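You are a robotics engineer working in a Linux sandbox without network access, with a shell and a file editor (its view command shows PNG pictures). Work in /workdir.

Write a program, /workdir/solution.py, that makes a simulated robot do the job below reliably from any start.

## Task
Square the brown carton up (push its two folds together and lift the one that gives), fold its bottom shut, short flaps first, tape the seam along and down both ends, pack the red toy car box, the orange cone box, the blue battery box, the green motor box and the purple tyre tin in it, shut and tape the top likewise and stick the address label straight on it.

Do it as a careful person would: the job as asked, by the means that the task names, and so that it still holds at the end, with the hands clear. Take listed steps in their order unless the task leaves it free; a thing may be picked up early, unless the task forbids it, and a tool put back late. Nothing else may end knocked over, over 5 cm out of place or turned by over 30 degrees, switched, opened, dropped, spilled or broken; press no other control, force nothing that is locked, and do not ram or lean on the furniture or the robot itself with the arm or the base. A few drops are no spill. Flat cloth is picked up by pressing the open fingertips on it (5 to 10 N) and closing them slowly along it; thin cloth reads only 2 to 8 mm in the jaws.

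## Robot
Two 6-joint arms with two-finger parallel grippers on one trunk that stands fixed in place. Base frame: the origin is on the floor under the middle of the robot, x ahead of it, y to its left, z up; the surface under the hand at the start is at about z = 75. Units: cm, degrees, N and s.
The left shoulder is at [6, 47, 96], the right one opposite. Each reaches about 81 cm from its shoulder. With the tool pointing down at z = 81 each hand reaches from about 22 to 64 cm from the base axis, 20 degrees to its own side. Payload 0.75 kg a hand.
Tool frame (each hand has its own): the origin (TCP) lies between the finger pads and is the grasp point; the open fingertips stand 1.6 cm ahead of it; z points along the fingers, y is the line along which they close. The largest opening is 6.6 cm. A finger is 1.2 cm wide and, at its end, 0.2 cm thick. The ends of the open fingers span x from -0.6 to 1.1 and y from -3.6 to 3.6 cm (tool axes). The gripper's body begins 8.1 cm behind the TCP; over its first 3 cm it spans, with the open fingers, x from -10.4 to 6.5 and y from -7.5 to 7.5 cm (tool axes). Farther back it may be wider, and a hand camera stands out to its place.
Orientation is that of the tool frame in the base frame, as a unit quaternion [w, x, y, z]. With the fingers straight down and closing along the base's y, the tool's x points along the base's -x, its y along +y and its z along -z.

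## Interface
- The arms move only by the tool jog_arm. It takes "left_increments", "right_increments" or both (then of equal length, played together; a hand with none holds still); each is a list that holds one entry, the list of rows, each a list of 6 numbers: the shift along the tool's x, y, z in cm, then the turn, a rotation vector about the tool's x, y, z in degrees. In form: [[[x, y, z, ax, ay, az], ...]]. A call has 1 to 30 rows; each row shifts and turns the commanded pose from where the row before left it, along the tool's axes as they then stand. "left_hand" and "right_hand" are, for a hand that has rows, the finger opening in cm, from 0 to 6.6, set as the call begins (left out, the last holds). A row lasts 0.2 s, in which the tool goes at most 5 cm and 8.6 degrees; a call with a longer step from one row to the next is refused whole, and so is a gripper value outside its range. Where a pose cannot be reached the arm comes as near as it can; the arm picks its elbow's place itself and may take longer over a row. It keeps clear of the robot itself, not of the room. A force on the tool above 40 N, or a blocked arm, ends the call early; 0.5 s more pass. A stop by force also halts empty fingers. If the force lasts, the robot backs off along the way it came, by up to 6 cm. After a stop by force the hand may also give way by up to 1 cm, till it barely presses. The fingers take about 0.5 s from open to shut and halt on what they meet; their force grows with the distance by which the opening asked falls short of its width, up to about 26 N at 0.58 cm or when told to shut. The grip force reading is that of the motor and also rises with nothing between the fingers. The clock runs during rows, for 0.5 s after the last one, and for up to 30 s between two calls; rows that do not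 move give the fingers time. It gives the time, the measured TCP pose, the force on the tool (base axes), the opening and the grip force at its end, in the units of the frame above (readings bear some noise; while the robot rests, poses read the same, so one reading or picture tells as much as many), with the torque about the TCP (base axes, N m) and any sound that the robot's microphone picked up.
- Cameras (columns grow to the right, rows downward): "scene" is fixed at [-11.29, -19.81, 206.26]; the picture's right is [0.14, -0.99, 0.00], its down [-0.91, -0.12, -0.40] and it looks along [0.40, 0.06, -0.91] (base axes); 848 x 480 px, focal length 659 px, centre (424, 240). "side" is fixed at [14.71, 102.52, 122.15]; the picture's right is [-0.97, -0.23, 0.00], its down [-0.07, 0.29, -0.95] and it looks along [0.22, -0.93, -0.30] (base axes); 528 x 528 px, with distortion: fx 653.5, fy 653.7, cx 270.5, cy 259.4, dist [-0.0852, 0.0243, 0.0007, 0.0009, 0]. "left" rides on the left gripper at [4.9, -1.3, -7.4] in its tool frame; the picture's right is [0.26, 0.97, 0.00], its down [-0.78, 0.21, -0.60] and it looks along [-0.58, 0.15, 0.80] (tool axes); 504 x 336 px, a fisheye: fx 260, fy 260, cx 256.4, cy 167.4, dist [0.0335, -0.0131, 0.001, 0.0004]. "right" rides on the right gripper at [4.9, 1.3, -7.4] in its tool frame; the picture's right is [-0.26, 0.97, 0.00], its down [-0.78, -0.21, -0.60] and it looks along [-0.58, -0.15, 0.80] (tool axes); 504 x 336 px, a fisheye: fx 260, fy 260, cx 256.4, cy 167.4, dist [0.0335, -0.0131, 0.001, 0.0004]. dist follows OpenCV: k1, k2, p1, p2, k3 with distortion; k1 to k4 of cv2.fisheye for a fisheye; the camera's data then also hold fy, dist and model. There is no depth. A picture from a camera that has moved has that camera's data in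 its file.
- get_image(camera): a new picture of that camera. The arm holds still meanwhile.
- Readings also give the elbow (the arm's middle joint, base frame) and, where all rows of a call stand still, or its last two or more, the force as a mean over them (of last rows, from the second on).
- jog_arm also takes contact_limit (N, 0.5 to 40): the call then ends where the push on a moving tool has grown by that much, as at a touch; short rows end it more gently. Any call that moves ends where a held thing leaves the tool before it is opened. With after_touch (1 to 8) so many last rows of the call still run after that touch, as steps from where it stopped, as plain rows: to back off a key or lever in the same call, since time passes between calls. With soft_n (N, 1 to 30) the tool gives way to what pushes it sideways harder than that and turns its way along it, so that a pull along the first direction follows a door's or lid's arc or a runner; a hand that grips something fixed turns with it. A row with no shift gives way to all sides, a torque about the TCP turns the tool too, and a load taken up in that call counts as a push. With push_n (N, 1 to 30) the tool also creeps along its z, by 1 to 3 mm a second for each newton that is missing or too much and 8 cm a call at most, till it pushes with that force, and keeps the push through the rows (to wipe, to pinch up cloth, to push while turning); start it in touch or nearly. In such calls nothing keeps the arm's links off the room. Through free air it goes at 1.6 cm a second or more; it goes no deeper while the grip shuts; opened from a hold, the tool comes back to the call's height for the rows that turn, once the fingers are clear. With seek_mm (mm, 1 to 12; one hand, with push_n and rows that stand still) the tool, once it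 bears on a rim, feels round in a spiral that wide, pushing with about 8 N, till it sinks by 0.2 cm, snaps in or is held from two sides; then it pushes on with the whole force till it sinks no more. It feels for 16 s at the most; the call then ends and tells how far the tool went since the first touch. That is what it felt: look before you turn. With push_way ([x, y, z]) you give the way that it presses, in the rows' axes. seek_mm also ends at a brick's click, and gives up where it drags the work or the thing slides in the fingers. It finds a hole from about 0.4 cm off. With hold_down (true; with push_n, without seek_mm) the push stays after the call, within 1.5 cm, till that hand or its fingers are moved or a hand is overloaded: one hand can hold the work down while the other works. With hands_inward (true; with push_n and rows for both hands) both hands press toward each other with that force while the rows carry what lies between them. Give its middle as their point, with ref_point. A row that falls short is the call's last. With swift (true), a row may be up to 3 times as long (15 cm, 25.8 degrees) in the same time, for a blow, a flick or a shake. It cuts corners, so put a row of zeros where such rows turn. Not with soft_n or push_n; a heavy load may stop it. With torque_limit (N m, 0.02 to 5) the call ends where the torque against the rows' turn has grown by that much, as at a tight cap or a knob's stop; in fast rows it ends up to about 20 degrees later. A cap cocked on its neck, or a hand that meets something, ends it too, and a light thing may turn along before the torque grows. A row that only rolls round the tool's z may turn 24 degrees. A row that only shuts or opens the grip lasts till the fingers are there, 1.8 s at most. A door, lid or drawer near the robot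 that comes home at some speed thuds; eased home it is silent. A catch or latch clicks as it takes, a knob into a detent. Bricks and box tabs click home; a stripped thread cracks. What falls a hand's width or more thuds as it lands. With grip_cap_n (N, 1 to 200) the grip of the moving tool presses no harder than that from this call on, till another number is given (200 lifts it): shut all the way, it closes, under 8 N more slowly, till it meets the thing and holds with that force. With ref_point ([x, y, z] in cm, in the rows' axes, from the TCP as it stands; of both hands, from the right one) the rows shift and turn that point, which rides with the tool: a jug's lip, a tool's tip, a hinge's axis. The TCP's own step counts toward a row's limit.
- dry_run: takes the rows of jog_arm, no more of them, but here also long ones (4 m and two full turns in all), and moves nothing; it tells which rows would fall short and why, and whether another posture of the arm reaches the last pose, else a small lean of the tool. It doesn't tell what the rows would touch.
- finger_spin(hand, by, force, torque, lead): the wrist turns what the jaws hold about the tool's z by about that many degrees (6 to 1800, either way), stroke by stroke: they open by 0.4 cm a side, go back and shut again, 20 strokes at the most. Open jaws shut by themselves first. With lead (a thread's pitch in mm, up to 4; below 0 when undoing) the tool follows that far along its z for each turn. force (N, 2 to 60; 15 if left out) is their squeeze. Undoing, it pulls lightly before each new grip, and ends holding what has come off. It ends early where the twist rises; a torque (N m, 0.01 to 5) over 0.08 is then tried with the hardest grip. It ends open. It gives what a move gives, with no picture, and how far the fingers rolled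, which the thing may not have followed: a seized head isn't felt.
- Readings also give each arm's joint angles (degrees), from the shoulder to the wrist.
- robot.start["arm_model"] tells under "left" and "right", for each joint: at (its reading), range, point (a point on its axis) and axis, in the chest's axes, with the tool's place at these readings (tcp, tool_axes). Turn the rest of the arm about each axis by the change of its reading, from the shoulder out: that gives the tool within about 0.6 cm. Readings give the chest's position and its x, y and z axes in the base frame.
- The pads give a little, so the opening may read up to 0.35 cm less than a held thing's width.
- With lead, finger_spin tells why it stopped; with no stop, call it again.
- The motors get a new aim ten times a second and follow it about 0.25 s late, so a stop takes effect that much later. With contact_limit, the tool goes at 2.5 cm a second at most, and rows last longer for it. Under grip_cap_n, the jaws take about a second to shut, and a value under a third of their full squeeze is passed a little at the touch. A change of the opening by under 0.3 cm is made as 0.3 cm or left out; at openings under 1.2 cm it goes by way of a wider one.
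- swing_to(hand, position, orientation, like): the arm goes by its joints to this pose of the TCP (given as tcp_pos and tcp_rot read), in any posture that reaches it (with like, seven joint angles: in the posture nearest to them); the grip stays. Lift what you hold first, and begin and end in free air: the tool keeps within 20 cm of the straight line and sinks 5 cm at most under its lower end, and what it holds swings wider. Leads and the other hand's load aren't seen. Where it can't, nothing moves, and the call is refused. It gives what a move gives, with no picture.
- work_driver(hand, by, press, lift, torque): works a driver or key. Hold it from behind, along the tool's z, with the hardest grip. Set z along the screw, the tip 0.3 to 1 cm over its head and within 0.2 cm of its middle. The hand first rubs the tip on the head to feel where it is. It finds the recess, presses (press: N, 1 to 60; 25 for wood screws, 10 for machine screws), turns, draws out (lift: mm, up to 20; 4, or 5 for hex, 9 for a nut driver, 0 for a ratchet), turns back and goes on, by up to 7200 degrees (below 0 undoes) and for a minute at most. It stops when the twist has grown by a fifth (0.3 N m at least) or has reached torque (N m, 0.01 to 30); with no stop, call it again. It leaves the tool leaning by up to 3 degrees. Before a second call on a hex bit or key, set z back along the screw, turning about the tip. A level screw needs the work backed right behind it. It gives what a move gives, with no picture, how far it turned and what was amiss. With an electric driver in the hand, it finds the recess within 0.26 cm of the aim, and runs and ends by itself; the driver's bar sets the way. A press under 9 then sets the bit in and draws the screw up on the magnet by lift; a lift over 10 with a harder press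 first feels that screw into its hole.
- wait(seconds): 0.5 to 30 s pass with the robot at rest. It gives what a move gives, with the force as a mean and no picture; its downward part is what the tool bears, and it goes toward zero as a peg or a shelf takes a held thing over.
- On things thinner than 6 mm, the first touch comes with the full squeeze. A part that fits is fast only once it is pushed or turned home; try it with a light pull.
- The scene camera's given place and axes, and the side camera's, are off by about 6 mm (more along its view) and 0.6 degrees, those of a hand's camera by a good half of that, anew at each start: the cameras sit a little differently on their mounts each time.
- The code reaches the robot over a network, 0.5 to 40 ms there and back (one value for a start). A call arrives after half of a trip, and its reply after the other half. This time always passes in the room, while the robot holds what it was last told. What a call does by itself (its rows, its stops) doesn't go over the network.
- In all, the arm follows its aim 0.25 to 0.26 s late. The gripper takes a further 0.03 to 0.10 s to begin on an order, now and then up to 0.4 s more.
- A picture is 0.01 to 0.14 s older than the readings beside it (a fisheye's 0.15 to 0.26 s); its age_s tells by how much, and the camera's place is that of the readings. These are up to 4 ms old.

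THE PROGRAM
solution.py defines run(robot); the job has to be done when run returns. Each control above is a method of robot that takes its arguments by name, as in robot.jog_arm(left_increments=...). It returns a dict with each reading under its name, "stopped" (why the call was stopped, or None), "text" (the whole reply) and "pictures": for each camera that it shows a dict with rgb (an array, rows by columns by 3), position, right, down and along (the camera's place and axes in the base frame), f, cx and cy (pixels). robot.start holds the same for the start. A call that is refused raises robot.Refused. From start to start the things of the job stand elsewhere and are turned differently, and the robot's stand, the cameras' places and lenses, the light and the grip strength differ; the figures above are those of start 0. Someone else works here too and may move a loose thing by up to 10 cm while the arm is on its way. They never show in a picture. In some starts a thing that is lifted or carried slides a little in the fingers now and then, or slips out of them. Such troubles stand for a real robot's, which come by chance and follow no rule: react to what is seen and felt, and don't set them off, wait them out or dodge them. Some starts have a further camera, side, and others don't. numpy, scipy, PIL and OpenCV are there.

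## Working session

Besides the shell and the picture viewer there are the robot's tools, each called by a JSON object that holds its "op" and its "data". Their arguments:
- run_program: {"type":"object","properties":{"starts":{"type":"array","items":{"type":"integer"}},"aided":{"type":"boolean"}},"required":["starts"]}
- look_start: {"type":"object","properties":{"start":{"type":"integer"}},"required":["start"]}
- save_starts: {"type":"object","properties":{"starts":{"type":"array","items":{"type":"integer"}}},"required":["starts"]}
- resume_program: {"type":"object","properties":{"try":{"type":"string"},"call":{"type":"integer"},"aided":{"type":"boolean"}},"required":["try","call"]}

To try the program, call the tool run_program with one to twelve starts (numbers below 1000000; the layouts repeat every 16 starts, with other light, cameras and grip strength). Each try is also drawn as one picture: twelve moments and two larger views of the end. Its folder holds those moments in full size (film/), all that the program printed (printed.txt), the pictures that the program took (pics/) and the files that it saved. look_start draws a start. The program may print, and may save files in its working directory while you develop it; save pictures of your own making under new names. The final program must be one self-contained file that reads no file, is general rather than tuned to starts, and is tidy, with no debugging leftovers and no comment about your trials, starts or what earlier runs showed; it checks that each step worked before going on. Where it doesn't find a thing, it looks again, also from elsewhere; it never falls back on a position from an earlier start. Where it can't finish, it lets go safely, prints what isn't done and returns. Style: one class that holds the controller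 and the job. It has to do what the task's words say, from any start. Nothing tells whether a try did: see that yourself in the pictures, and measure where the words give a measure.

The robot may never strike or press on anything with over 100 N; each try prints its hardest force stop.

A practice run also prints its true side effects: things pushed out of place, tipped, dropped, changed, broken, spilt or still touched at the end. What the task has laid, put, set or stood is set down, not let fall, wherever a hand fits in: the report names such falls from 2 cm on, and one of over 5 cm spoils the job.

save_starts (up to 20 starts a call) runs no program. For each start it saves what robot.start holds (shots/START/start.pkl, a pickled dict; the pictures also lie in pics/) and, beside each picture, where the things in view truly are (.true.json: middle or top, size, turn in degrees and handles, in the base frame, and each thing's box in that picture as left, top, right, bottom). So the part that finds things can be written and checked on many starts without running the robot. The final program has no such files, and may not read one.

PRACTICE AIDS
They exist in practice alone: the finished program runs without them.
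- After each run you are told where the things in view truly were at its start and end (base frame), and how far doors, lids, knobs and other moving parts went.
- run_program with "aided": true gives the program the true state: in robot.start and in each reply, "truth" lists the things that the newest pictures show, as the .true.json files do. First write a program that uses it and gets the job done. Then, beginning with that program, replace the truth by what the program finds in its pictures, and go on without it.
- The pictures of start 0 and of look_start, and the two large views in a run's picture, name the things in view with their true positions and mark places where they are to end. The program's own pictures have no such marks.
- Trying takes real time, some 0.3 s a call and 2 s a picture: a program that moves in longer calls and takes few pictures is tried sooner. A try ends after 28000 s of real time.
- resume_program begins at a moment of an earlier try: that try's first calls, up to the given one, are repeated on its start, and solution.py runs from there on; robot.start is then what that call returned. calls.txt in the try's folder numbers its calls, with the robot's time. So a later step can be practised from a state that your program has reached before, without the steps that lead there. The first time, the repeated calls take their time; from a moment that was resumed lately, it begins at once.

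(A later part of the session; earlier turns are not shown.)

```bash
cd /workdir; awk '/== 8 /{t=1} t; /== 9 /{exit}' runs/119_start177/log.txt | grep -v square | sed -E 's/ (bb|fb|lb|rb)=90//g; s/  +/ /g' | cut -c1-150
```

```text
== 8 packing the blue box #427 t=788
 #429 found green box [46.1 18.3 90.5] 0.0 
 #433 found green box [46.1 18.5 88.5] 0.2 
 #437 gripped green box left 61 [ 46.1 18.5 268.5] 3.42 l[ 0.2 -0.2 0.1] r[-0. 0.2 -0.1] 
 #438 relay [38. -0.1 0. ] 8.9 l[ 0.1 -0.1 -0.1] r[-0. 0.2 -0.1] 
 #447 down green box 3.42 -0.22 l[ 0.1 -0.3 0.8] r[-0. 0.2 -0. ] 
 #455 found carton [ 39. -19.2 0.9] 0.1 C[39.2, -11.2, 80.2] 0.0 t89 bb=89 bt=-1 ft=-1
 #460 found green box [38.2 -0.3 -1.8] 0.3 
 #464 gripped green box right 61 [38.2 -0.3 -1.8] 0.0 l[ 0.1 0.2 -0.3] r[ 0.1 0.1 -0. ] 
While packing the green box: the green box is not between the fingers
 AT RuntimeError <lambda>:1704 pack:1613 stow:1591 pick:1550 require:18
 #478 found carton [ 39. -19.2 0.8] 0.0 C[39.2, -11.2, 80.2] 0.0 t89 bb=89 bt=-1 ft=-1
 #480 found green box [46.5 -5.8 0. ] 10.0 
 #484 found green box [46.5 -5.7 -0.8] 0.1 
 STOP 486 stopped in row 4 (right hand): the force on the tool passed 
While packing the green box: an arm was stopped on its way (stopped in row 4 (right hand): the force on the tool passed its limit at 40 N (the reading
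 AT RuntimeError <lambda>:1704 pack:1611 pick:1545 move:596 require:18
 #500 found carton [ 41.7 -20.2 3.7] 2.9 C[41.6, -12.2, 80.2] 3.0 t89 bb=89 bt=-1 ft=-1 lw=89
 #502 found green box [46.5 -5.8 0.3] 0.1 
 #506 found green box [46.5 -5.7 -1.2] 0.1 
 STOP 508 stopped in row 4 (right hand): the force on the tool passed 
While packing the green box: an arm was stopped on its way (stopped in row 4 (right hand): the force on the tool passed its limit at 40 N (the reading
 AT RuntimeError <lambda>:1704 pack:1611 pick:1545 move:596 require:18
 #522 found carton [ 44.6 -20.9 4.8] 3.0 C[44.3, -12.9, 80.2] 4.0 t89 bb=89 bt=-1 ft=-1 lw=89
 #524 found green box [46.6 -5.8 0.9] 0.1 
 #528 found green box [46.5 -5.7 -1. ] 0.1 
 #532 gripped green box right 61 [46.5 -5.2 -1. ] 3.42 l[ 0.1 0.3 -0.3] r[ 0.2 -0. 0. ] 
 #533 relay [38. -1.9 0. ] 8.9 l[ 0.1 0.3 -0.3] r[ 0.1 0. -0.2] 
 #541 down green box 3.42 0.36 l[ 0.1 0.3 -0.3] r[0.1 0.2 1. ] 
 #549 found carton [ 44.6 -20.9 4.8] 0.1 C[44.3, -12.9, 80.2] 4.0 t89 bb=89 bt=-1
 #551 confirm 0.11 0.5792694 l[ 0.2 -0. 0.4] r[ 0. -0. -0.] 
 #553 taken 0.23 l[ 0.2 -0. 0.4] r[-0. -0.2 -0.2] 
 #554 carried 0.23 l[0.4 0. 0.5] r[ 0.2 -0.2 -0.2] 
 #562 guises [ 39.2 -19.2 1.4 1314.5] [ 39.2 -19.2 1.4 1314.5] l[-0.1 0.1 -0. ] r[-0.1 0. 0. ] 
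 #562 found carton [ 39.2 -19.2 1.3] 0.0 C[39.4, -11.3, 80.2] 1.0 t89 bb=89
 #567 found green box [37.9 -1.7 0. ] 0.2 
 #571 gripped green box right 61 [37.9 -1.7 0. ] 3.42 l[-0. 0.3 -0.2] r[ 0.1 0.1 -0. ] 
 #574 confirm 0.16 1.4328995 l[-0. 0.3 -0.2] r[-0.1 -0.1 0.2] 
 #583 down green box 3.42 2.41 l[ 0. 0.4 -0.3] r[ 0.3 -0.2 0.8] 
 #588 found green box [ 33.8 -23.3 -90.9] 0.3 
== 9 packing the green box #588 t=1036
```

```bash
cd /workdir; wc -l p/*.py; cat p/00_geo.py p/20_move.py
```

```text
   225 p/00_geo.py
   252 p/10_see.py
   228 p/20_move.py
   111 p/25_cal.py
   162 p/30_square.py
    97 p/33_carry.py
   145 p/35_flaps.py
   280 p/40_tape.py
   115 p/45_pack.py
    81 p/50_label.py
    72 p/90_run.py
    89 p/95_dev.py
    53 p/mock.py
    37 p/mockpatch.py
  1947 total
"""Squares a flat carton up, folds and tapes its bottom, packs it, shuts and tapes its top and labels it.

Lengths are in cm and angles in degrees. A pose is a pair of a position and a matrix whose columns are the axes.
"""
import cv2
import numpy as np
from scipy.optimize import least_squares, minimize
from scipy.spatial.transform import Rotation

X, Y, Z = np.eye(3)
SIDE = {'left': 1, 'right': -1}
TABLE = 75.0
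TRIES = 5                                               # of each step


def require(condition, complaint):
    if not condition:
        raise RuntimeError(complaint)


# ---------------------------------------------------------------- geometry

def vec(*values):
    return np.array(values, float)


def unit(v):
    return np.asarray(v, float) / np.linalg.norm(v)


def sin(angle):
    return np.sin(np.radians(angle))


def cos(angle):
    return np.cos(np.radians(angle))


def spin(vector):
    """The rotation that a rotation vector stands for."""
    return Rotation.from_rotvec(vector, degrees=True).as_matrix()


def turn(axis, angle):
    return spin(unit(axis) * angle)


def spin_of(axes):
    return Rotation.from_matrix(axes).as_rotvec(degrees=True)


def heading(v):
    return np.degrees(np.arctan2(v[1], v[0]))


def wrapped(angle):
    return (angle + 180) % 360 - 180


def frame(z, y):
    """Axes with this z, and with y as near to the given one as can be."""
    z = unit(z)
    x = unit(np.cross(y, z))
    return np.column_stack([x, np.cross(z, x), z])


def pointing(azimuth, dip, roll=0):
    """Tool axes that point along an azimuth and dip under the level; at roll 0 the hand's camera is underneath."""
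    return turn(Z, azimuth) @ frame([cos(dip), 0, -sin(dip)], Y) @ turn(Z, roll)


DOWN = pointing(0, 90)


def tip_at(point, axes, across=0.0):
    """The pose that puts the fingertips' middle, or a spot so far along the jaws' line, at the point."""
    return point - axes @ (TIP + across * Y), axes


def shifted(pose, by):
    return pose[0] + by, pose[1]


def pushing(pose, force):
    """The pose together with the force that the hand is to exert there."""
    return pose[0], pose[1], np.asarray(force, float)


def blend(a, b, t):
    force = sum(share * pose[2] for share, pose in ((1 - t, a), (t, b)) if len(pose) > 2) + np.zeros(3)
    return a[0] + (b[0] - a[0]) * t, a[1] @ spin(spin_of(a[1].T @ b[1]) * t), force


def block(low, high, pitch=1.5):
    """Points on the faces of a box."""
    lines = [np.linspace(a, b, int(np.ceil((b - a) / pitch)) + 1) for a, b in zip(low, high)]
    points = np.stack(np.meshgrid(*lines), -1).reshape(-1, 3)
    return points[(np.isclose(points, low) | np.isclose(points, high)).any(1)]


# ---------------------------------------------------------------- the arms

LIMITS = vec((-175, -104, 8, -175, 4, -175), (175, 70, 178, 175, 126, 175))
FRICTION = vec(0.14, 0.60, 0.43, 0.14, 0.22, 0.18)      # lag of each joint behind its command
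FRICTION_PER_LOAD = vec(0, 0.06, 0, 0.1, 0, 0)
SAG_PER_LOAD = vec(0, 0.2, 0.11, 0.48, 0.25, 0)
GIVE = vec(0.3, 0.3, 0.2, 0.8, 0.6, 3.3)                # how far each joint gives way to a torque of 1 N m
TIP = vec(0.25, 0, 1.6)                                 # the middle of the fingertips, in the tool's axes
BODY = [block((-3.3, -7.5, -10), (3.3, 7.5, -7.8)), block((3.5, -2.9, -9), (6.4, 2.9, -6.8)),
        block((-10.8, -2.2, -14), (-6, 2.2, -10)), block((-3, -3, -23), (3, 3, -10))]


def hand_parts(pose, opening):
    """Points on each of the fingers, the gripper's rail, its camera, its motor and the wrist."""
    fingers = [[(0.25 + x * (0.85 + 0.3 * back), y * (opening / 2 + outer * (0.2 + 0.42 * back)), 1.6 - back)
                for back in range(9) for x in (-1, 0, 1) for outer in (0, 1)] for y in (-1, 1)]
    return [part @ pose[1].T + pose[0] for part in fingers + BODY]


def hand_points(pose, opening=6.6):
    return np.vstack(hand_parts(pose, opening))


def shoulder(hand):
    return vec(6, 47 * SIDE[hand], 96)


def links(hand, q):
    """The tool's pose at these joint angles, and each joint's point and axis."""
    sign, base = -SIDE[hand], shoulder(hand)
    out = vec(cos(sign * q[0]), sin(sign * q[0]), 0)
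    across = vec(-out[1], out[0], 0)
    elbow = base + 30.59 * (out * sin(q[1] + 11.2) + Z * cos(q[1] + 11.2))
    fore = out * sin(q[1] + q[2]) + Z * cos(q[1] + q[2])
    wrist = elbow + 30 * fore
    bend = turn(fore, sign * q[3]) @ across
    z = turn(bend, q[4]) @ fore
    pose = wrist + 20 * z, frame(z, turn(z, sign * q[5]) @ bend)
    return (pose, np.array([base, base, elbow, wrist, wrist, wrist]),
            np.array([sign * Z, across, across, sign * fore, bend, sign * z]))


def forward(hand, q):
    return links(hand, q)[0]


def inverse(hand, pose):
    """The joint angles that give this pose, or None where it is too far off."""
    (point, axes), sign = pose[:2], -SIDE[hand]
    z, y = axes[:, 2], axes[:, 1]
    reach = point - 20 * z - shoulder(hand)
    span = np.linalg.norm(reach)
    if not 5 < span < 60.5:
        return None
    out = unit(reach * (1, 1, 0))
    across = vec(-out[1], out[0], 0)
    upper = np.degrees(np.arctan2(reach @ out, reach[2]) - np.arccos((30.59 ** 2 + span ** 2 - 900) / (61.18 * span)))
    fore = (reach - 30.59 * (out * sin(upper) + Z * cos(upper))) / 30
    under = np.cross(across, fore)
    roll = heading((z @ under, z @ across))
    bend = across * cos(roll) - under * sin(roll)
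    return vec(sign * heading(out), upper - 11.2, heading((fore[2], fore @ out)) % 360 - upper + 11.2, sign * roll,
               np.degrees(np.arccos(np.clip(z @ fore, -1, 1))), sign * heading((bend @ y, np.cross(bend, y) @ z)))


def leeway(hand, pose, offset=0):
    """How far the nearest joint is from its limit at this pose; negative where the pose is out of reach."""
    q = inverse(hand, pose)
    return -99.0 if q is None else np.min((q - offset - LIMITS) * ((1,), (-1,)))


def easiest(hand, poses):
    """The first of the poses that is well within the joints' limits, or else the one that is most so."""
    return max(poses, key=lambda pose: min(leeway(hand, pose), 15))


def lead(hand, q, way, forces=()):
    """What the joints' commands must be ahead by, against friction and weight and to exert forces at points of the tool."""
    (point, axes), points, pins = links(hand, q)

    def torques(where, force):
        return (np.cross(where - points, force / 100) * pins).sum(1)

    load = sum(torques(middle, -9.81 * mass * Z) * (np.arange(6) < count)
               for middle, mass, count in (((points[1] + points[2]) / 2, 0.9, 2), ((points[2] + points[3]) / 2, 0.8, 3),
                                           (point - 10 * axes[:, 2], 0.9, 6)))
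    return ((FRICTION + FRICTION_PER_LOAD * np.abs(load)) * way - SAG_PER_LOAD * load
            + GIVE * sum(torques(point + axes @ where, force) for where, force in forces))


# ---------------------------------------------------------------- cameras

def pixel(camera, points):
    """Where points fall in a camera's picture."""
    local = (np.asarray(points, float) - camera['position']) @ camera['axes']
    k = camera.get('dist')
    if camera.get('model') == 'fisheye':
        radius = np.hypot(local[..., 0], local[..., 1]) + 1e-9
        angle = np.arctan2(radius, local[..., 2])
        bent = angle * (1 + k[0] * angle ** 2 + k[1] * angle ** 4 + k[2] * angle ** 6 + k[3] * angle ** 8)
        flat = local[..., :2] * (np.where(angle < 1.4, bent, 9) / radius)[..., None]
    else:
        flat = local[..., :2] / np.maximum(local[..., 2:], 1)
        if k is not None:
            square = (flat ** 2).sum(-1, keepdims=True)
            flat = flat * (1 + k[0] * square + k[1] * square ** 2)
    return flat * (camera['f'], camera.get('fy', camera['f'])) + (camera['cx'], camera['cy'])


def nudged(camera, error):
    """The camera moved by three lengths and turned by three angles, along and about its own axes."""
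    return {**camera, 'position': camera['position'] + camera['axes'] @ error[:3],
            'axes': camera['axes'] @ spin(error[3:])}


def grid(middle, axes, half, scale):
    """Points on a rectangle, scale to a cm: columns run along the first axis, rows along the second."""
    a, b = np.meshgrid(*[np.arange(-round(h * scale), round(h * scale) + 1) / scale for h in half])
    return middle + a[..., None] * axes[:, 0] + b[..., None] * axes[:, 1]


def sample(camera, points, image=None):
    """The picture's colours, or those of an image like it, at a grid of points."""
    at = pixel(camera, points).astype('float32')
    return cv2.remap(camera['rgb'] if image is None else image, at[..., 0], at[..., 1], cv2.INTER_LINEAR)


class Packer:
    """Controls the robot and does the job."""

    def __init__(self, robot):
        self.robot, self.last = robot, robot.start
        self.offset = {hand: np.zeros(6) for hand in SIDE}       # true joint angles less their readings
        self.camera_error = {name: np.zeros(6) for name in ('scene', *SIDE)}
        self.way = {hand: np.zeros(6) for hand in SIDE}          # the way in which each joint last went
        self.aim, self.sent, self.mount = {}, {}, {}
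        self.load = {hand: np.zeros((0, 3)) for hand in SIDE}    # points on what a hand holds, in its axes
        self.weight = {hand: [] for hand in SIDE}                # where and with what force it bears that
        self.contact = dict.fromkeys(SIDE, TIP)                  # where it exerts forces
        self.held = {}                                           # what a hand holds, and how to put it down
        self.place = {'platform': np.zeros(3)}
        self.looks, self.gun_home, self.gun_astray = dict(LOOKS), None, False
        self.jammed = False                                      # whether a fold has gone wrong, which may bend flaps
        self.attitude = self.upper = self.lower = self.former = self.no_amber = None
        self.gains = {name: np.ones(3) for name in self.camera_error}
        for hand in SIDE:
            point, axes = self.aim[hand] = self.pose(hand)
            seen = robot.start['pictures'][hand]
            self.mount[hand] = (axes.T @ (seen['position'] - point),
                                axes.T @ np.column_stack([seen['right'], seen['down'], seen['along']]))
            self.rebase(hand)

    # ------------------------------------------------------------ moving

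    def reading(self, hand):
        return np.delete(np.array(self.last[hand + '_joint angles'], float), 2)

    def pose(self, hand):
        return forward(hand, self.reading(hand) + self.offset[hand])

    def tip(self, hand, across=0.0):
        """Where the fingertips' middle is, or a spot so far along the jaws' line."""
        point, axes = self.pose(hand)
        return point + axes @ (TIP + across * Y)

    def lag(self, hand):
        """How far the point with which the hand bears on things is from where it was sent."""
        (point, axes), aim = self.pose(hand), self.aim[hand]
        return point - aim[0] + (axes - aim[1]) @ self.contact[hand]

    def opening(self, hand):
        return self.last[hand + '_opening']

    def rebase(self, hand):
        """Takes the hand to be free, so that the next move makes up for what it is off by."""
        q = self.reading(hand)
        self.sent[hand] = forward(hand, q + lead(hand, q, self.way[hand], self.weight[hand]))

    def plan(self, hand, poses):
        """For each pose the ways in which the joints then strive, and the command that gets the hand there."""
        def joints(pose, force):
            q, forces = inverse(hand, pose) - self.offset[hand], [*self.weight[hand], (self.contact[hand], force)]
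            return q, forces, q + lead(hand, q, 0, forces)

        steps, way = [], self.way[hand]
        before = joints(self.aim[hand], blend(self.aim[hand], self.aim[hand], 0)[2])[2]
        for pose in poses:
            require(leeway(hand, pose, self.offset[hand]) >= 1, f'the {hand} hand cannot reach {np.round(pose[0])}')
            q, forces, urge = joints(pose, pose[2])
            require(np.abs(urge - before).max() <= 90, f'the {hand} wrist would have to flip at {np.round(pose[0])}')
            way, before = np.clip(way + (urge - before) / 0.1, -1, 1), urge
            steps.append((pose, way, forward(hand, q + lead(hand, q, way, forces))))
        return steps

    def go(self, left=None, right=None, step=3.0, angle=7.0, touching=(), **options):
        """Moves the hands together along straight lines through their poses; tells whether nothing stopped them.

        Hands that push, or are touching something, keep their command, and so go on pressing.
        """
        routes = {hand: route if isinstance(route, list) else [route]
                  for hand, route in (('left', left), ('right', right)) if route is not None}
        tracks = {hand: [self.aim[hand]] for hand in routes}
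        for index in range(max(map(len, routes.values()))):
            legs = {hand: (tracks[hand][-1], route[min(index, len(route) - 1)]) for hand, route in routes.items()}
            count = 1 + int(max(max(np.linalg.norm(b[0] - a[0]) / step, np.linalg.norm(spin_of(a[1].T @ b[1])) / angle,
                                    np.linalg.norm(blend(a, b, 1)[2] - blend(a, b, 0)[2]) / 3)
                                for a, b in legs.values()) - 1e-6)
            for hand, (a, b) in legs.items():
                tracks[hand] += [blend(a, b, (i + 1) / count) for i in range(count)]
        plans = {hand: self.plan(hand, track[1:]) for hand, track in tracks.items()}
        rows = {hand: [] for hand in plans}
        for steps in zip(*plans.values()):
            legs = {hand: (self.sent[hand], command) for hand, (_, _, command) in zip(plans, steps)}
            count = 1 + int(max(max(np.linalg.norm(b[0] - a[0]) / 4.9, np.linalg.norm(spin_of(a[1].T @ b[1])) / 8.5)
                                for a, b in legs.values()))
            if len(next(iter(rows.values()))) + count > 30 and not self.send(rows, options):
                return False
            for hand, state in zip(plans, steps):
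                poses = [blend(*legs[hand], i / count) for i in range(count + 1)]
                rows[hand] += [np.r_[a[1].T @ (b[0] - a[0]), spin_of(a[1].T @ b[1])].tolist() for a, b in zip(poses, poses[1:])]
                self.aim[hand], self.way[hand], self.sent[hand] = state
        if not self.send(rows, options):
            return False
        for hand in plans:
            if hand not in touching and not self.aim[hand][2].any():
                self.rebase(hand)
        return True

    def send(self, rows, options):
        """Plays the rows and empties them."""
        self.last = self.robot.jog_arm(**{hand + '_increments': [list(rows[hand])] for hand in rows}, **options)
        stopped = self.last['stopped'] or any(np.linalg.norm(self.lag(hand)) > 9 for hand in rows)
        for hand, (name, _) in self.held.items():
            require(self.opening(hand) > 1, f'the {name} has slipped')
        for hand in rows:
            rows[hand].clear()
            if stopped:
                self.aim[hand] = self.pose(hand)
                self.rebase(hand)
        return not stopped

    def move(self, left=None, right=None, **options):
        """Like go, for moves that nothing should stop."""
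        require(self.go(left, right, **options), f'an arm was stopped on its way ({self.last["stopped"]})')

    def grip(self, hand, opening, rows=4, **options):
        self.move(**{hand: [self.aim[hand]] * rows, hand + '_hand': opening}, **options)

    def touch(self, hand, pose, way=-Z, most=3.0, needed=True, firm=0.5):
        """Feels from a pose along a way till the hand is held back; tells how far from the pose that is."""
        for depth in np.arange(0.6, most, 0.4):
            self.move(**{hand: shifted(pose, depth * way)}, step=0.5, touching=[hand])
            behind, force = -self.lag(hand) @ way, -way @ self.last[hand + '_force']
            if behind > firm or behind > 0.15 and force > 20:
                return depth - behind
        require(not needed, f'the {hand} hand feels nothing at {np.round(pose[0])}')
        return most

    def gaps(self, points, ignored=()):
        """For each solid around, how far each point lies outside it in x, y and z."""
        for name in self.place.keys() - set(ignored):
            middle, axes = spot(self.place[name])
            local = (points - middle) @ axes
            solids = BULK.get(name) or [np.vstack(self.looks[name][1])]
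            if name == 'carton' and self.former:
                solids.append(np.vstack(resting(panels(*self.former))))
            for solid in solids:
                yield np.maximum(solid.min(0) - (0, 0, 99) - local, local - solid.max(0))

    def room(self, points, *ignored):
        """The least distance from the points to the things around; negative where they are inside one."""
        return min((np.linalg.norm(np.maximum(gap, 0), axis=1) + np.minimum(gap.max(1), 0)).min()
                   for gap in self.gaps(points, ignored))

    def deficit(self, hand, pose):
        """How much higher the hand and its load would have to be to pass clear over everything."""
        points = np.vstack([hand_points(pose), self.load[hand] @ pose[1].T + pose[0]])
        return 2 + max(np.max(-gap[gap[:, :2].max(1) < 1.5, 2], initial=TABLE - points[:, 2].min())
                       for gap in self.gaps(points))

    def drawn_in(self, hand, pose):
        """The pose, moved toward the shoulder if it is too far out."""
        inward = unit((shoulder(hand) - pose[0]) * (1, 1, 0))
        return max((shifted(pose, by * inward) for by in range(10)), key=lambda pose: leeway(hand, pose, self.offset[hand]) > 2)

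    def route(self, hand, goal):
        """Poses that take the hand to the goal by its joints, raised where something is in the way."""
        require(leeway(hand, goal) >= 0, f'the {hand} hand cannot reach {np.round(goal[0])}')
        start = self.aim[hand]
        ends = [shifted(pose, max(0, self.deficit(hand, pose)) * Z) for pose in (start, goal)]
        a, b = [inverse(hand, high if leeway(hand, high) > 0 else low) for high, low in zip(ends, (start, goal))]
        fine = [forward(hand, q) for q in np.linspace(a, b, 40)]
        cost = np.cumsum([0] + [max(np.linalg.norm(v[0] - u[0]) / 4.0, np.linalg.norm(spin_of(u[1].T @ v[1])) / 7.0,
                                    np.abs(b - a).max() / 39 / 10.0) for u, v in zip(fine, fine[1:])])
        share = np.interp(np.linspace(0, cost[-1], int(cost[-1]) + 2), cost, np.linspace(0, 1, 40))
        poses = [forward(hand, a + (b - a) * t) for t in share]
        need = np.maximum([self.deficit(hand, pose) for pose in poses], 0)
        index = np.arange(len(need))
        lift = np.maximum((need - 1.5 * np.abs(index - index[:, None])).max(1), 0)
        return [self.drawn_in(hand, shifted(pose, up * Z)) for pose, up in zip(poses, lift)] + [goal]

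    def travel(self, left=None, right=None, **options):
        """Takes hands through free air to poses that can be come down on."""
        goals = {'left': left, 'right': right}
        self.move(**{hand: self.route(hand, goal) for hand, goal in goals.items() if goal is not None},
                  step=4.5, angle=8.0, **options)

    def park(self, *hands):
        """Draws the hands, or both, back over the robot's own platform, out of the scene camera's view."""
        self.travel(**{hand: (vec(8, 29 * SIDE[hand], 104), pointing(-90 * SIDE[hand], 80)) for hand in hands or SIDE})

    # ------------------------------------------------------------ taking pictures

    def look(self, name):
        """A new picture, with the camera's true place."""
        if name in SIDE:
            self.last = self.robot.wait(seconds=0.5)
        seen = dict(self.robot.get_image(camera=name)['pictures'][name], name=name)
        seen['told'] = np.array(seen['position'], float), np.column_stack([seen['right'], seen['down'], seen['along']])
        seen['tint'] = tint(seen['rgb'], self.gains[name])
        seen['readings'] = {hand: self.reading(hand) for hand in SIDE}
        seen = self.placed(seen, self.offset, self.camera_error)
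        parts = []
        for hand in SIDE:
            pose, joints, _ = links(hand, self.reading(hand) + self.offset[hand])
            if name == hand:
                parts += hand_parts(pose, self.opening(hand))[:2]
            elif name == 'scene':
                ball = drum(4, -3, 3)
                parts += hand_parts(pose, self.opening(hand)) + [np.vstack([joints[i] + ball, joints[i + 1] + ball]) for i in (1, 2)]
        return {**seen, 'clear': unhidden(seen, parts)}

    def placed(self, seen, offset, camera_error):
        """The picture with the place that its camera has, given these errors of the joints and the cameras."""
        name, (point, axes) = seen['name'], seen['told']
        if name in SIDE:
            tool, tool_axes = forward(name, seen['readings'][name] + offset[name])
            point, axes = tool + tool_axes @ self.mount[name][0], tool_axes @ self.mount[name][1]
        return nudged({**seen, 'position': point, 'axes': axes}, camera_error[name])

    def viewpoint(self, hand, target, axes, distance):
        """The pose with these axes in which the hand's camera sees the target beyond the fingers."""
        return target - axes @ (distance * unit([-0.4, 0.1 * SIDE[hand], 0.91]) + self.mount[hand][0]), axes

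    def vantage(self, hand, target, toward, distance):
        """A free pose in which the hand's camera sees the target from as near to a direction as can be."""
        poses = [self.viewpoint(hand, target, pointing(azimuth, dip, roll), distance)
                 for azimuth in range(-180, 180, 15) for dip in (30, 45, 60, 75) for roll in range(-135, 136, 45)]
        for pose in sorted(poses, key=lambda pose: -(pose[0] + pose[1] @ self.mount[hand][0]) @ toward):
            if leeway(hand, pose) > 15 and self.deficit(hand, pose) <= 0:
                return pose
        raise RuntimeError(f'the {hand} hand cannot look at {np.round(target)}')
```

```bash
cd /workdir; cat p/33_carry.py p/35_flaps.py
```

```text
    # ------------------------------------------------------------ moving the carton

    def tray_edge(self):
        return within(self.place['tray'], LOOKS['tray'][1][0])[:, 1].min()

    def bench(self):
        """The place at which both hands can work on the carton's upper end."""
        return vec(np.interp(self.place['table'][0], (15, 23, 31, 37), (36, 41, 41, 46)), min(-12, self.tray_edge() - 13.5), -5)

    def berth(self):
        """The place at which the carton is packed."""
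        return vec(self.bench()[0] - 2, min(-19, self.tray_edge() - 27), 0)

    def course(self, place, tip=0, yaw=0, lift=2.0):
        """The poses by which the carton goes to a place just above the table, tipped forward and turned on the way."""
        poses, start = [], self.place['carton']
        for t in np.linspace(0, 1, 13):
            axes = turn(Z, yaw * np.interp(t, (0.3, 1), (0, 1))) @ turn(Y, tip * np.interp(t, (0, 0.7), (0, 1))) @ self.attitude
            poses.append(shifted(self.body(start + t * (place - start), axes), lift * Z))
        self.place['carton'], self.former = place, (self.attitude, self.upper, self.lower)
        self.note(axes, self.upper, self.lower)
        return poses + [self.body()]

    def carry(self, along, slant, place, **way):
        """Takes the carton to a place by its upper right flap, gripped so far along it with the tool at this slant."""
        grasp = turn(Y, -slant) @ DOWN

        def on_flap(body, back=0.0):
            return body[0] + body[1] @ (vec(along, -7.7, 10.6) - back * grasp[:, 2]), body[1] @ grasp

        self.travel(right=shifted(on_flap(self.body(), 6), 1.5 * Z), right_hand=6.6)
        self.confirm('carton')
        self.move(right=[shifted(on_flap(self.body(), 1.5), 1.0 * Z), on_flap(self.body())], step=1.5)
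        self.grip('right', 0, touching=['right'], grip_cap_n=200)
        self.say('taken', self.opening('right'))
        require(0.12 < self.opening('right') < 0.8, 'the flap is not between the fingers')
        self.move(right=[on_flap(body) for body in self.course(place, **way)], step=1.5, angle=5, touching=['right'])
        self.say('carried', self.opening('right'))
        self.grip('right', 4)
        self.move(right=on_flap(self.body(), 6))
        self.find_carton()

    def upright(self):
        return self.attitude[2, 2] > 0.5

    def bring(self, place):
        """Takes the upright carton to a place, unless it is about there."""
        def there():
            return apart(self.place['carton'], place) < 4.5 and abs(self.place['carton'][2] - place[2]) < 13

        if not there():
            self.carry(0, 10, place, lift=0.2 if self.lower == SHUT else 2)
        require(there(), 'the carton has not come to its place')

    def stand_up(self):
        """Stands the lying carton on its far end, with its seam away from the robot."""
        if not self.upright():
            self.carry(1, 20, self.bench(), tip=90, yaw=-90)
        require(self.upright(), 'the carton has not stood up')

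    def tip_forward(self):
        """Takes the carton between both hands and sets it on its far wall."""
        def clasping(bodies, gap, force=0):
            return {hand: [pushing(tip_at(middle + axes @ vec(1.2 * side - 3.4, side * (7.85 + gap), 0.5),
                                          axes @ pointing(-90 * side, 0, -10 * side)), -side * force * axes[:, 1])
                           for middle, axes in bodies] for hand, side in SIDE.items()}

        self.travel(**{hand: shifted(poses[0], 4 * Z) for hand, poses in clasping([self.body()], 4).items()}, left_hand=6.6, right_hand=6.6)
        self.confirm('carton')
        self.move(**clasping([self.body()], 1.5), step=1.5)
        for gap in np.arange(0.6, -2.5, -0.4):
            self.move(**clasping([self.body()], gap), step=0.5, touching=SIDE)
            held = (self.lag('left') - self.lag('right'))[1]
            if held > 1:
                break
        require(held > 1, 'the carton is not between the hands')
        gap += held / 2
        self.move(**clasping([self.body()], gap, 7), step=0.5)
        self.say('clasped', gap, held)
        course = self.course(self.place['carton'] * (1, 1, 0), tip=90)
        leaving = clasping([self.body()], gap), clasping([self.body()], 4)
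        self.note(turn(Y, -90), OPEN, SHUT)
        self.move(**clasping(course, gap, 7), step=1, angle=4)
        self.say('tipped')
        self.move(**leaving[0], step=0.5, touching=SIDE)
        self.move(**leaving[1], step=1)
        self.find_carton()

    def turn_over(self):
        """Sets the carton on its far wall and then on its taped end, at the place for packing."""
        if self.upper == SHUT:
            self.tip_forward()
        if not self.upright():
            self.carry(2, -12, self.berth(), tip=90)
        require(self.upright() and self.lower == SHUT, 'the carton has not turned over')

    # ------------------------------------------------------------ folding an end shut

    def on_near_flap(self, angle, off=0.0):
        """The left hand's pose with its shut fingers on the near short flap at this angle, or so far off it."""
        radius, out = np.interp(angle, (30, 100), (5.2, 3.9)), 0.3 + off
        pose = self.finger((-11.3 + radius * sin(angle) - out * cos(angle), np.interp(angle, (80, 102), (-1, 1)),
                            radius * cos(angle) + out * sin(angle)), pointing(-25, 42, -60))
        force = 0 if off else np.interp(angle, (0, 35), (0, 4))
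        return pushing(pose, self.body()[1] @ (force * vec(cos(angle), 0, -sin(angle))))

    def on_far_flap(self, angle, off=0.0, astride=False):
        """The right hand's pose with the farther of its open fingers on the far short flap at this angle, or so far off it.

        Astride, it is the nearer finger, and the farther one ends up against the far wall.
        """
        radius = (np.interp(angle, (102, 104), (4.9, 6.4)) if astride
                  else np.interp(angle, (30, 95), (5.5, 5.7 if self.upper[0] else 6.6)))
        lean, dip = np.interp(angle, (20, 90), (28, 12)), np.interp(angle * astride, (30, 100), (78, 90))
        pose = self.finger((11.3 - radius * sin(angle) + (0.3 + off) * cos(angle), -1, radius * cos(angle) + (0.2 + off) * sin(angle)),
                           turn(X, lean) @ pointing(0, dip, 90), -3.3 if astride else 3.3)
        force = 0 if off else np.interp(angle - self.upper[0], (0, 35, 105), (0, 26, 38)) / radius
        return pushing(pose, self.body()[1] @ (force * vec(-cos(angle), 0, -sin(angle))))

    def wedging(self, along, high, force=0):
        """The right hand's pose with its open fingers between the short flaps' edges."""
        return pushing(self.finger((along, -3.6, high), pointing(0, 86, 90)), -force * Z)

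    def on_long_flap(self, hand, angle, force=0.0, up=0.0, along=None, dip=15):
        """The pose with the flank of the shut fingers on the edge of the hand's long flap, bearing down on it."""
        side, level = SIDE[hand], self.body()[1]
        axes = level @ pointing(-78 * side, np.interp(angle, (55, 85), (dip, 26)), 180)
        if along is None:
            along = -5.5 if hand == 'left' else 0
        edge = self.at(along, side * 7.7 * (1 - sin(angle)), 0.45 + 7.7 * cos(angle) + 0.17 * sin(angle) + up)
        return pushing((edge - axes @ vec(-1.2, 0, -0.4), axes), -force * Z)

    def crease(self, hand, first, last):
        """Folds the hand's long flap on between these angles."""
        self.move(**{hand: [self.on_long_flap(hand, angle, np.interp(angle, (35, 60, 85), (8.5, 6, 5.5)))
                            for angle in range(first, last + 1, 5)]}, step=0.7)
        self.say(f'{hand} {last}')
        require(self.lag(hand)[2] < (1.2 if last < 60 else 1.5), f'the {hand} flap is jammed')

    def let_go(self, hand):
        """Lets the hand's long flap come up gently, and leaves it."""
        self.move(**{hand: [self.on_long_flap(hand, angle, np.interp(angle, (45, 80), (0, 4))) for angle in range(80, 34, -5)]
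                     + [self.on_long_flap(hand, 20, up=3), shifted(self.on_long_flap(hand, 0, up=6), 4 * SIDE[hand] * Y)]}, step=1.5)

    def spread_long_flaps(self):
        """Bends both long flaps outward, since one that leans in blocks the short flaps."""
        def hooking(*stations):
            return {hand: [self.on_long_flap(hand, angle, force, up, 0, 45) for angle, force, up in stations] for hand in SIDE}

        self.travel(**{hand: poses[0] for hand, poses in hooking((16, 0, 4)).items()}, left_hand=0, right_hand=0)
        self.move(**hooking((16, 0, 0), (0, 2, 0), (-19, 4, 0), (-19, 4, 0), (0, 0, 1), (5, 0, 4)), step=0.5)
        self.find_carton()

    def slid(self):
        """Finds the carton anew while its short flaps are held down; tells how far it has slid."""
        before = self.place['carton']
        self.note(UPRIGHT, (90, 90, 0, 0), self.lower)
        self.find('carton', [self.look('scene')], 6, 10)
        self.note(UPRIGHT, (55, 55, 0, 0), self.lower)
        return apart(before, self.place['carton'])

    def fold_short_flaps(self):
        """Folds both short flaps in, and leaves the right hand's open fingers holding them down."""
        near = [self.on_near_flap(min(angle + max(angle - 50, 0) / 3, 102)) for angle in range(-15, 106, 8)]
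        creased = self.upper[0] > 0       # then the far flap cannot bear against the push on the near one
        far = [self.on_far_flap(angle, astride=creased) for angle in ((*range(30, 103, 8), 104) if creased else range(-15, 90, 8))]
        self.travel(left=self.on_near_flap(-25, 3), right=shifted(far[0], 4.5 * Z), left_hand=0, right_hand=6.6)
        self.confirm('carton')
        if creased:
            self.move(left=near[0], right=far, step=1)
            self.say('pinned')
            self.move(left=near, step=1)
            self.say('near')
            self.move(right=[shifted(far[-1], 5 * Z), self.on_far_flap(70, 2), self.on_far_flap(75), self.on_far_flap(87)], step=1)
        else:
            self.move(left=near, right=far, step=1)
        self.say('short flaps')
        require(self.slid() < 2.8, 'the carton has slid away from the near flap')
        self.move(right=[self.wedging(2.3, -0.5, 5), self.wedging(2, -1.5, 5), self.wedging(1, -1.8, 4)], step=0.7)
        self.say('far down')
        self.move(right=self.wedging(0, -3, 4), step=0.5)
        self.say('wedge')
        self.move(left=[self.on_near_flap(90, 1.5), self.on_near_flap(30, 5), self.on_near_flap(20, 9)], step=1.5)
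        self.say('wedged')

    def fold_shut(self):
        """Folds the upper end's short flaps in and the left flap over them, which keeps them down; then the right flap."""
        if not self.upper[2]:
            self.bring(self.bench())
            if self.jammed and not self.upper[0]:
                self.spread_long_flaps()
            jammed_before, self.jammed = self.jammed, True
            self.fold_short_flaps()
            try:
                self.slid()
                self.travel(left=self.on_long_flap('left', 0, up=3))
                self.move(left=self.on_long_flap('left', 0), step=1)
                self.crease('left', 0, 40)
            finally:
                self.grip('right', 2)       # open, the fingers would jam between the rising flaps
                self.say('closed wedge')
                self.move(right=[self.wedging(0, -2), self.wedging(0, 11), shifted(self.wedging(0, 15), -7 * Y)], step=2)
            self.say('out')
            self.crease('left', 45, 55)
            self.crease('left', 60, 85)
            self.jammed = jammed_before
            self.note(UPRIGHT, (90, 90, 42, 0), self.lower)
            self.let_go('left')
            self.find_carton()
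        self.travel(right=self.on_long_flap('right', 0, up=3), right_hand=0)
        self.confirm('carton')
        self.move(right=self.on_long_flap('right', 0), step=1)
        self.crease('right', 0, 85)
        self.note(UPRIGHT, AJAR, self.lower)
        self.let_go('right')
        self.find_carton()

    def on_face(self, angle, off=0.0):
        """The right hand's pose with its shut fingertips on the creased right flap at this angle, or so far off it."""
        out, force = 0.65 + off, 0 if off else np.interp(angle, (40, 90), (0, 8))
        pose = self.finger((5.5, 5 * sin(angle) - out * cos(angle) - 7.7, 0.45 + 5 * cos(angle) + out * sin(angle)),
                           pointing(80, 55, 180))
        return pushing(pose, self.body()[1] @ (force * vec(0, cos(angle), -sin(angle))))

    def holding(self, along, across, high, force=0, dip=28):
        """The left hand's pose with its shut fingers laid over the long flaps."""
        return pushing(self.finger((along, across, 1.35 + high), pointing(-80, dip, 180)), -force * Z)

    def hold_shut(self):
        """Closes both long flaps, the right one ahead, and leaves the left hand pressing on their seam."""
        self.travel(left=self.on_long_flap('left', 20, up=3, along=-3), right=self.on_face(20, 3), left_hand=0, right_hand=0)
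        self.confirm('carton')
        angles = range(30, 91, 5)
        self.note(UPRIGHT, SHUT, self.lower)
        self.former = UPRIGHT, AJAR, self.lower
        self.move(left=[self.on_long_flap('left', angle, np.interp(angle, (35, 85), (0, 6)), along=-3) for angle in angles],
                  right=[self.on_face(min(30 + 1.3 * (angle - 30), 90)) for angle in angles], step=0.7)
        self.say('closed')
        self.move(left=[self.holding(-3, -2.4, 0, 8), self.holding(-3, -2.4, 0, 21)], step=0.5)
        self.move(right=[self.on_face(90, 0.5), self.on_face(90, 3), shifted(self.on_face(90, 7), -12 * Y)], step=2)
        self.say('held')
```

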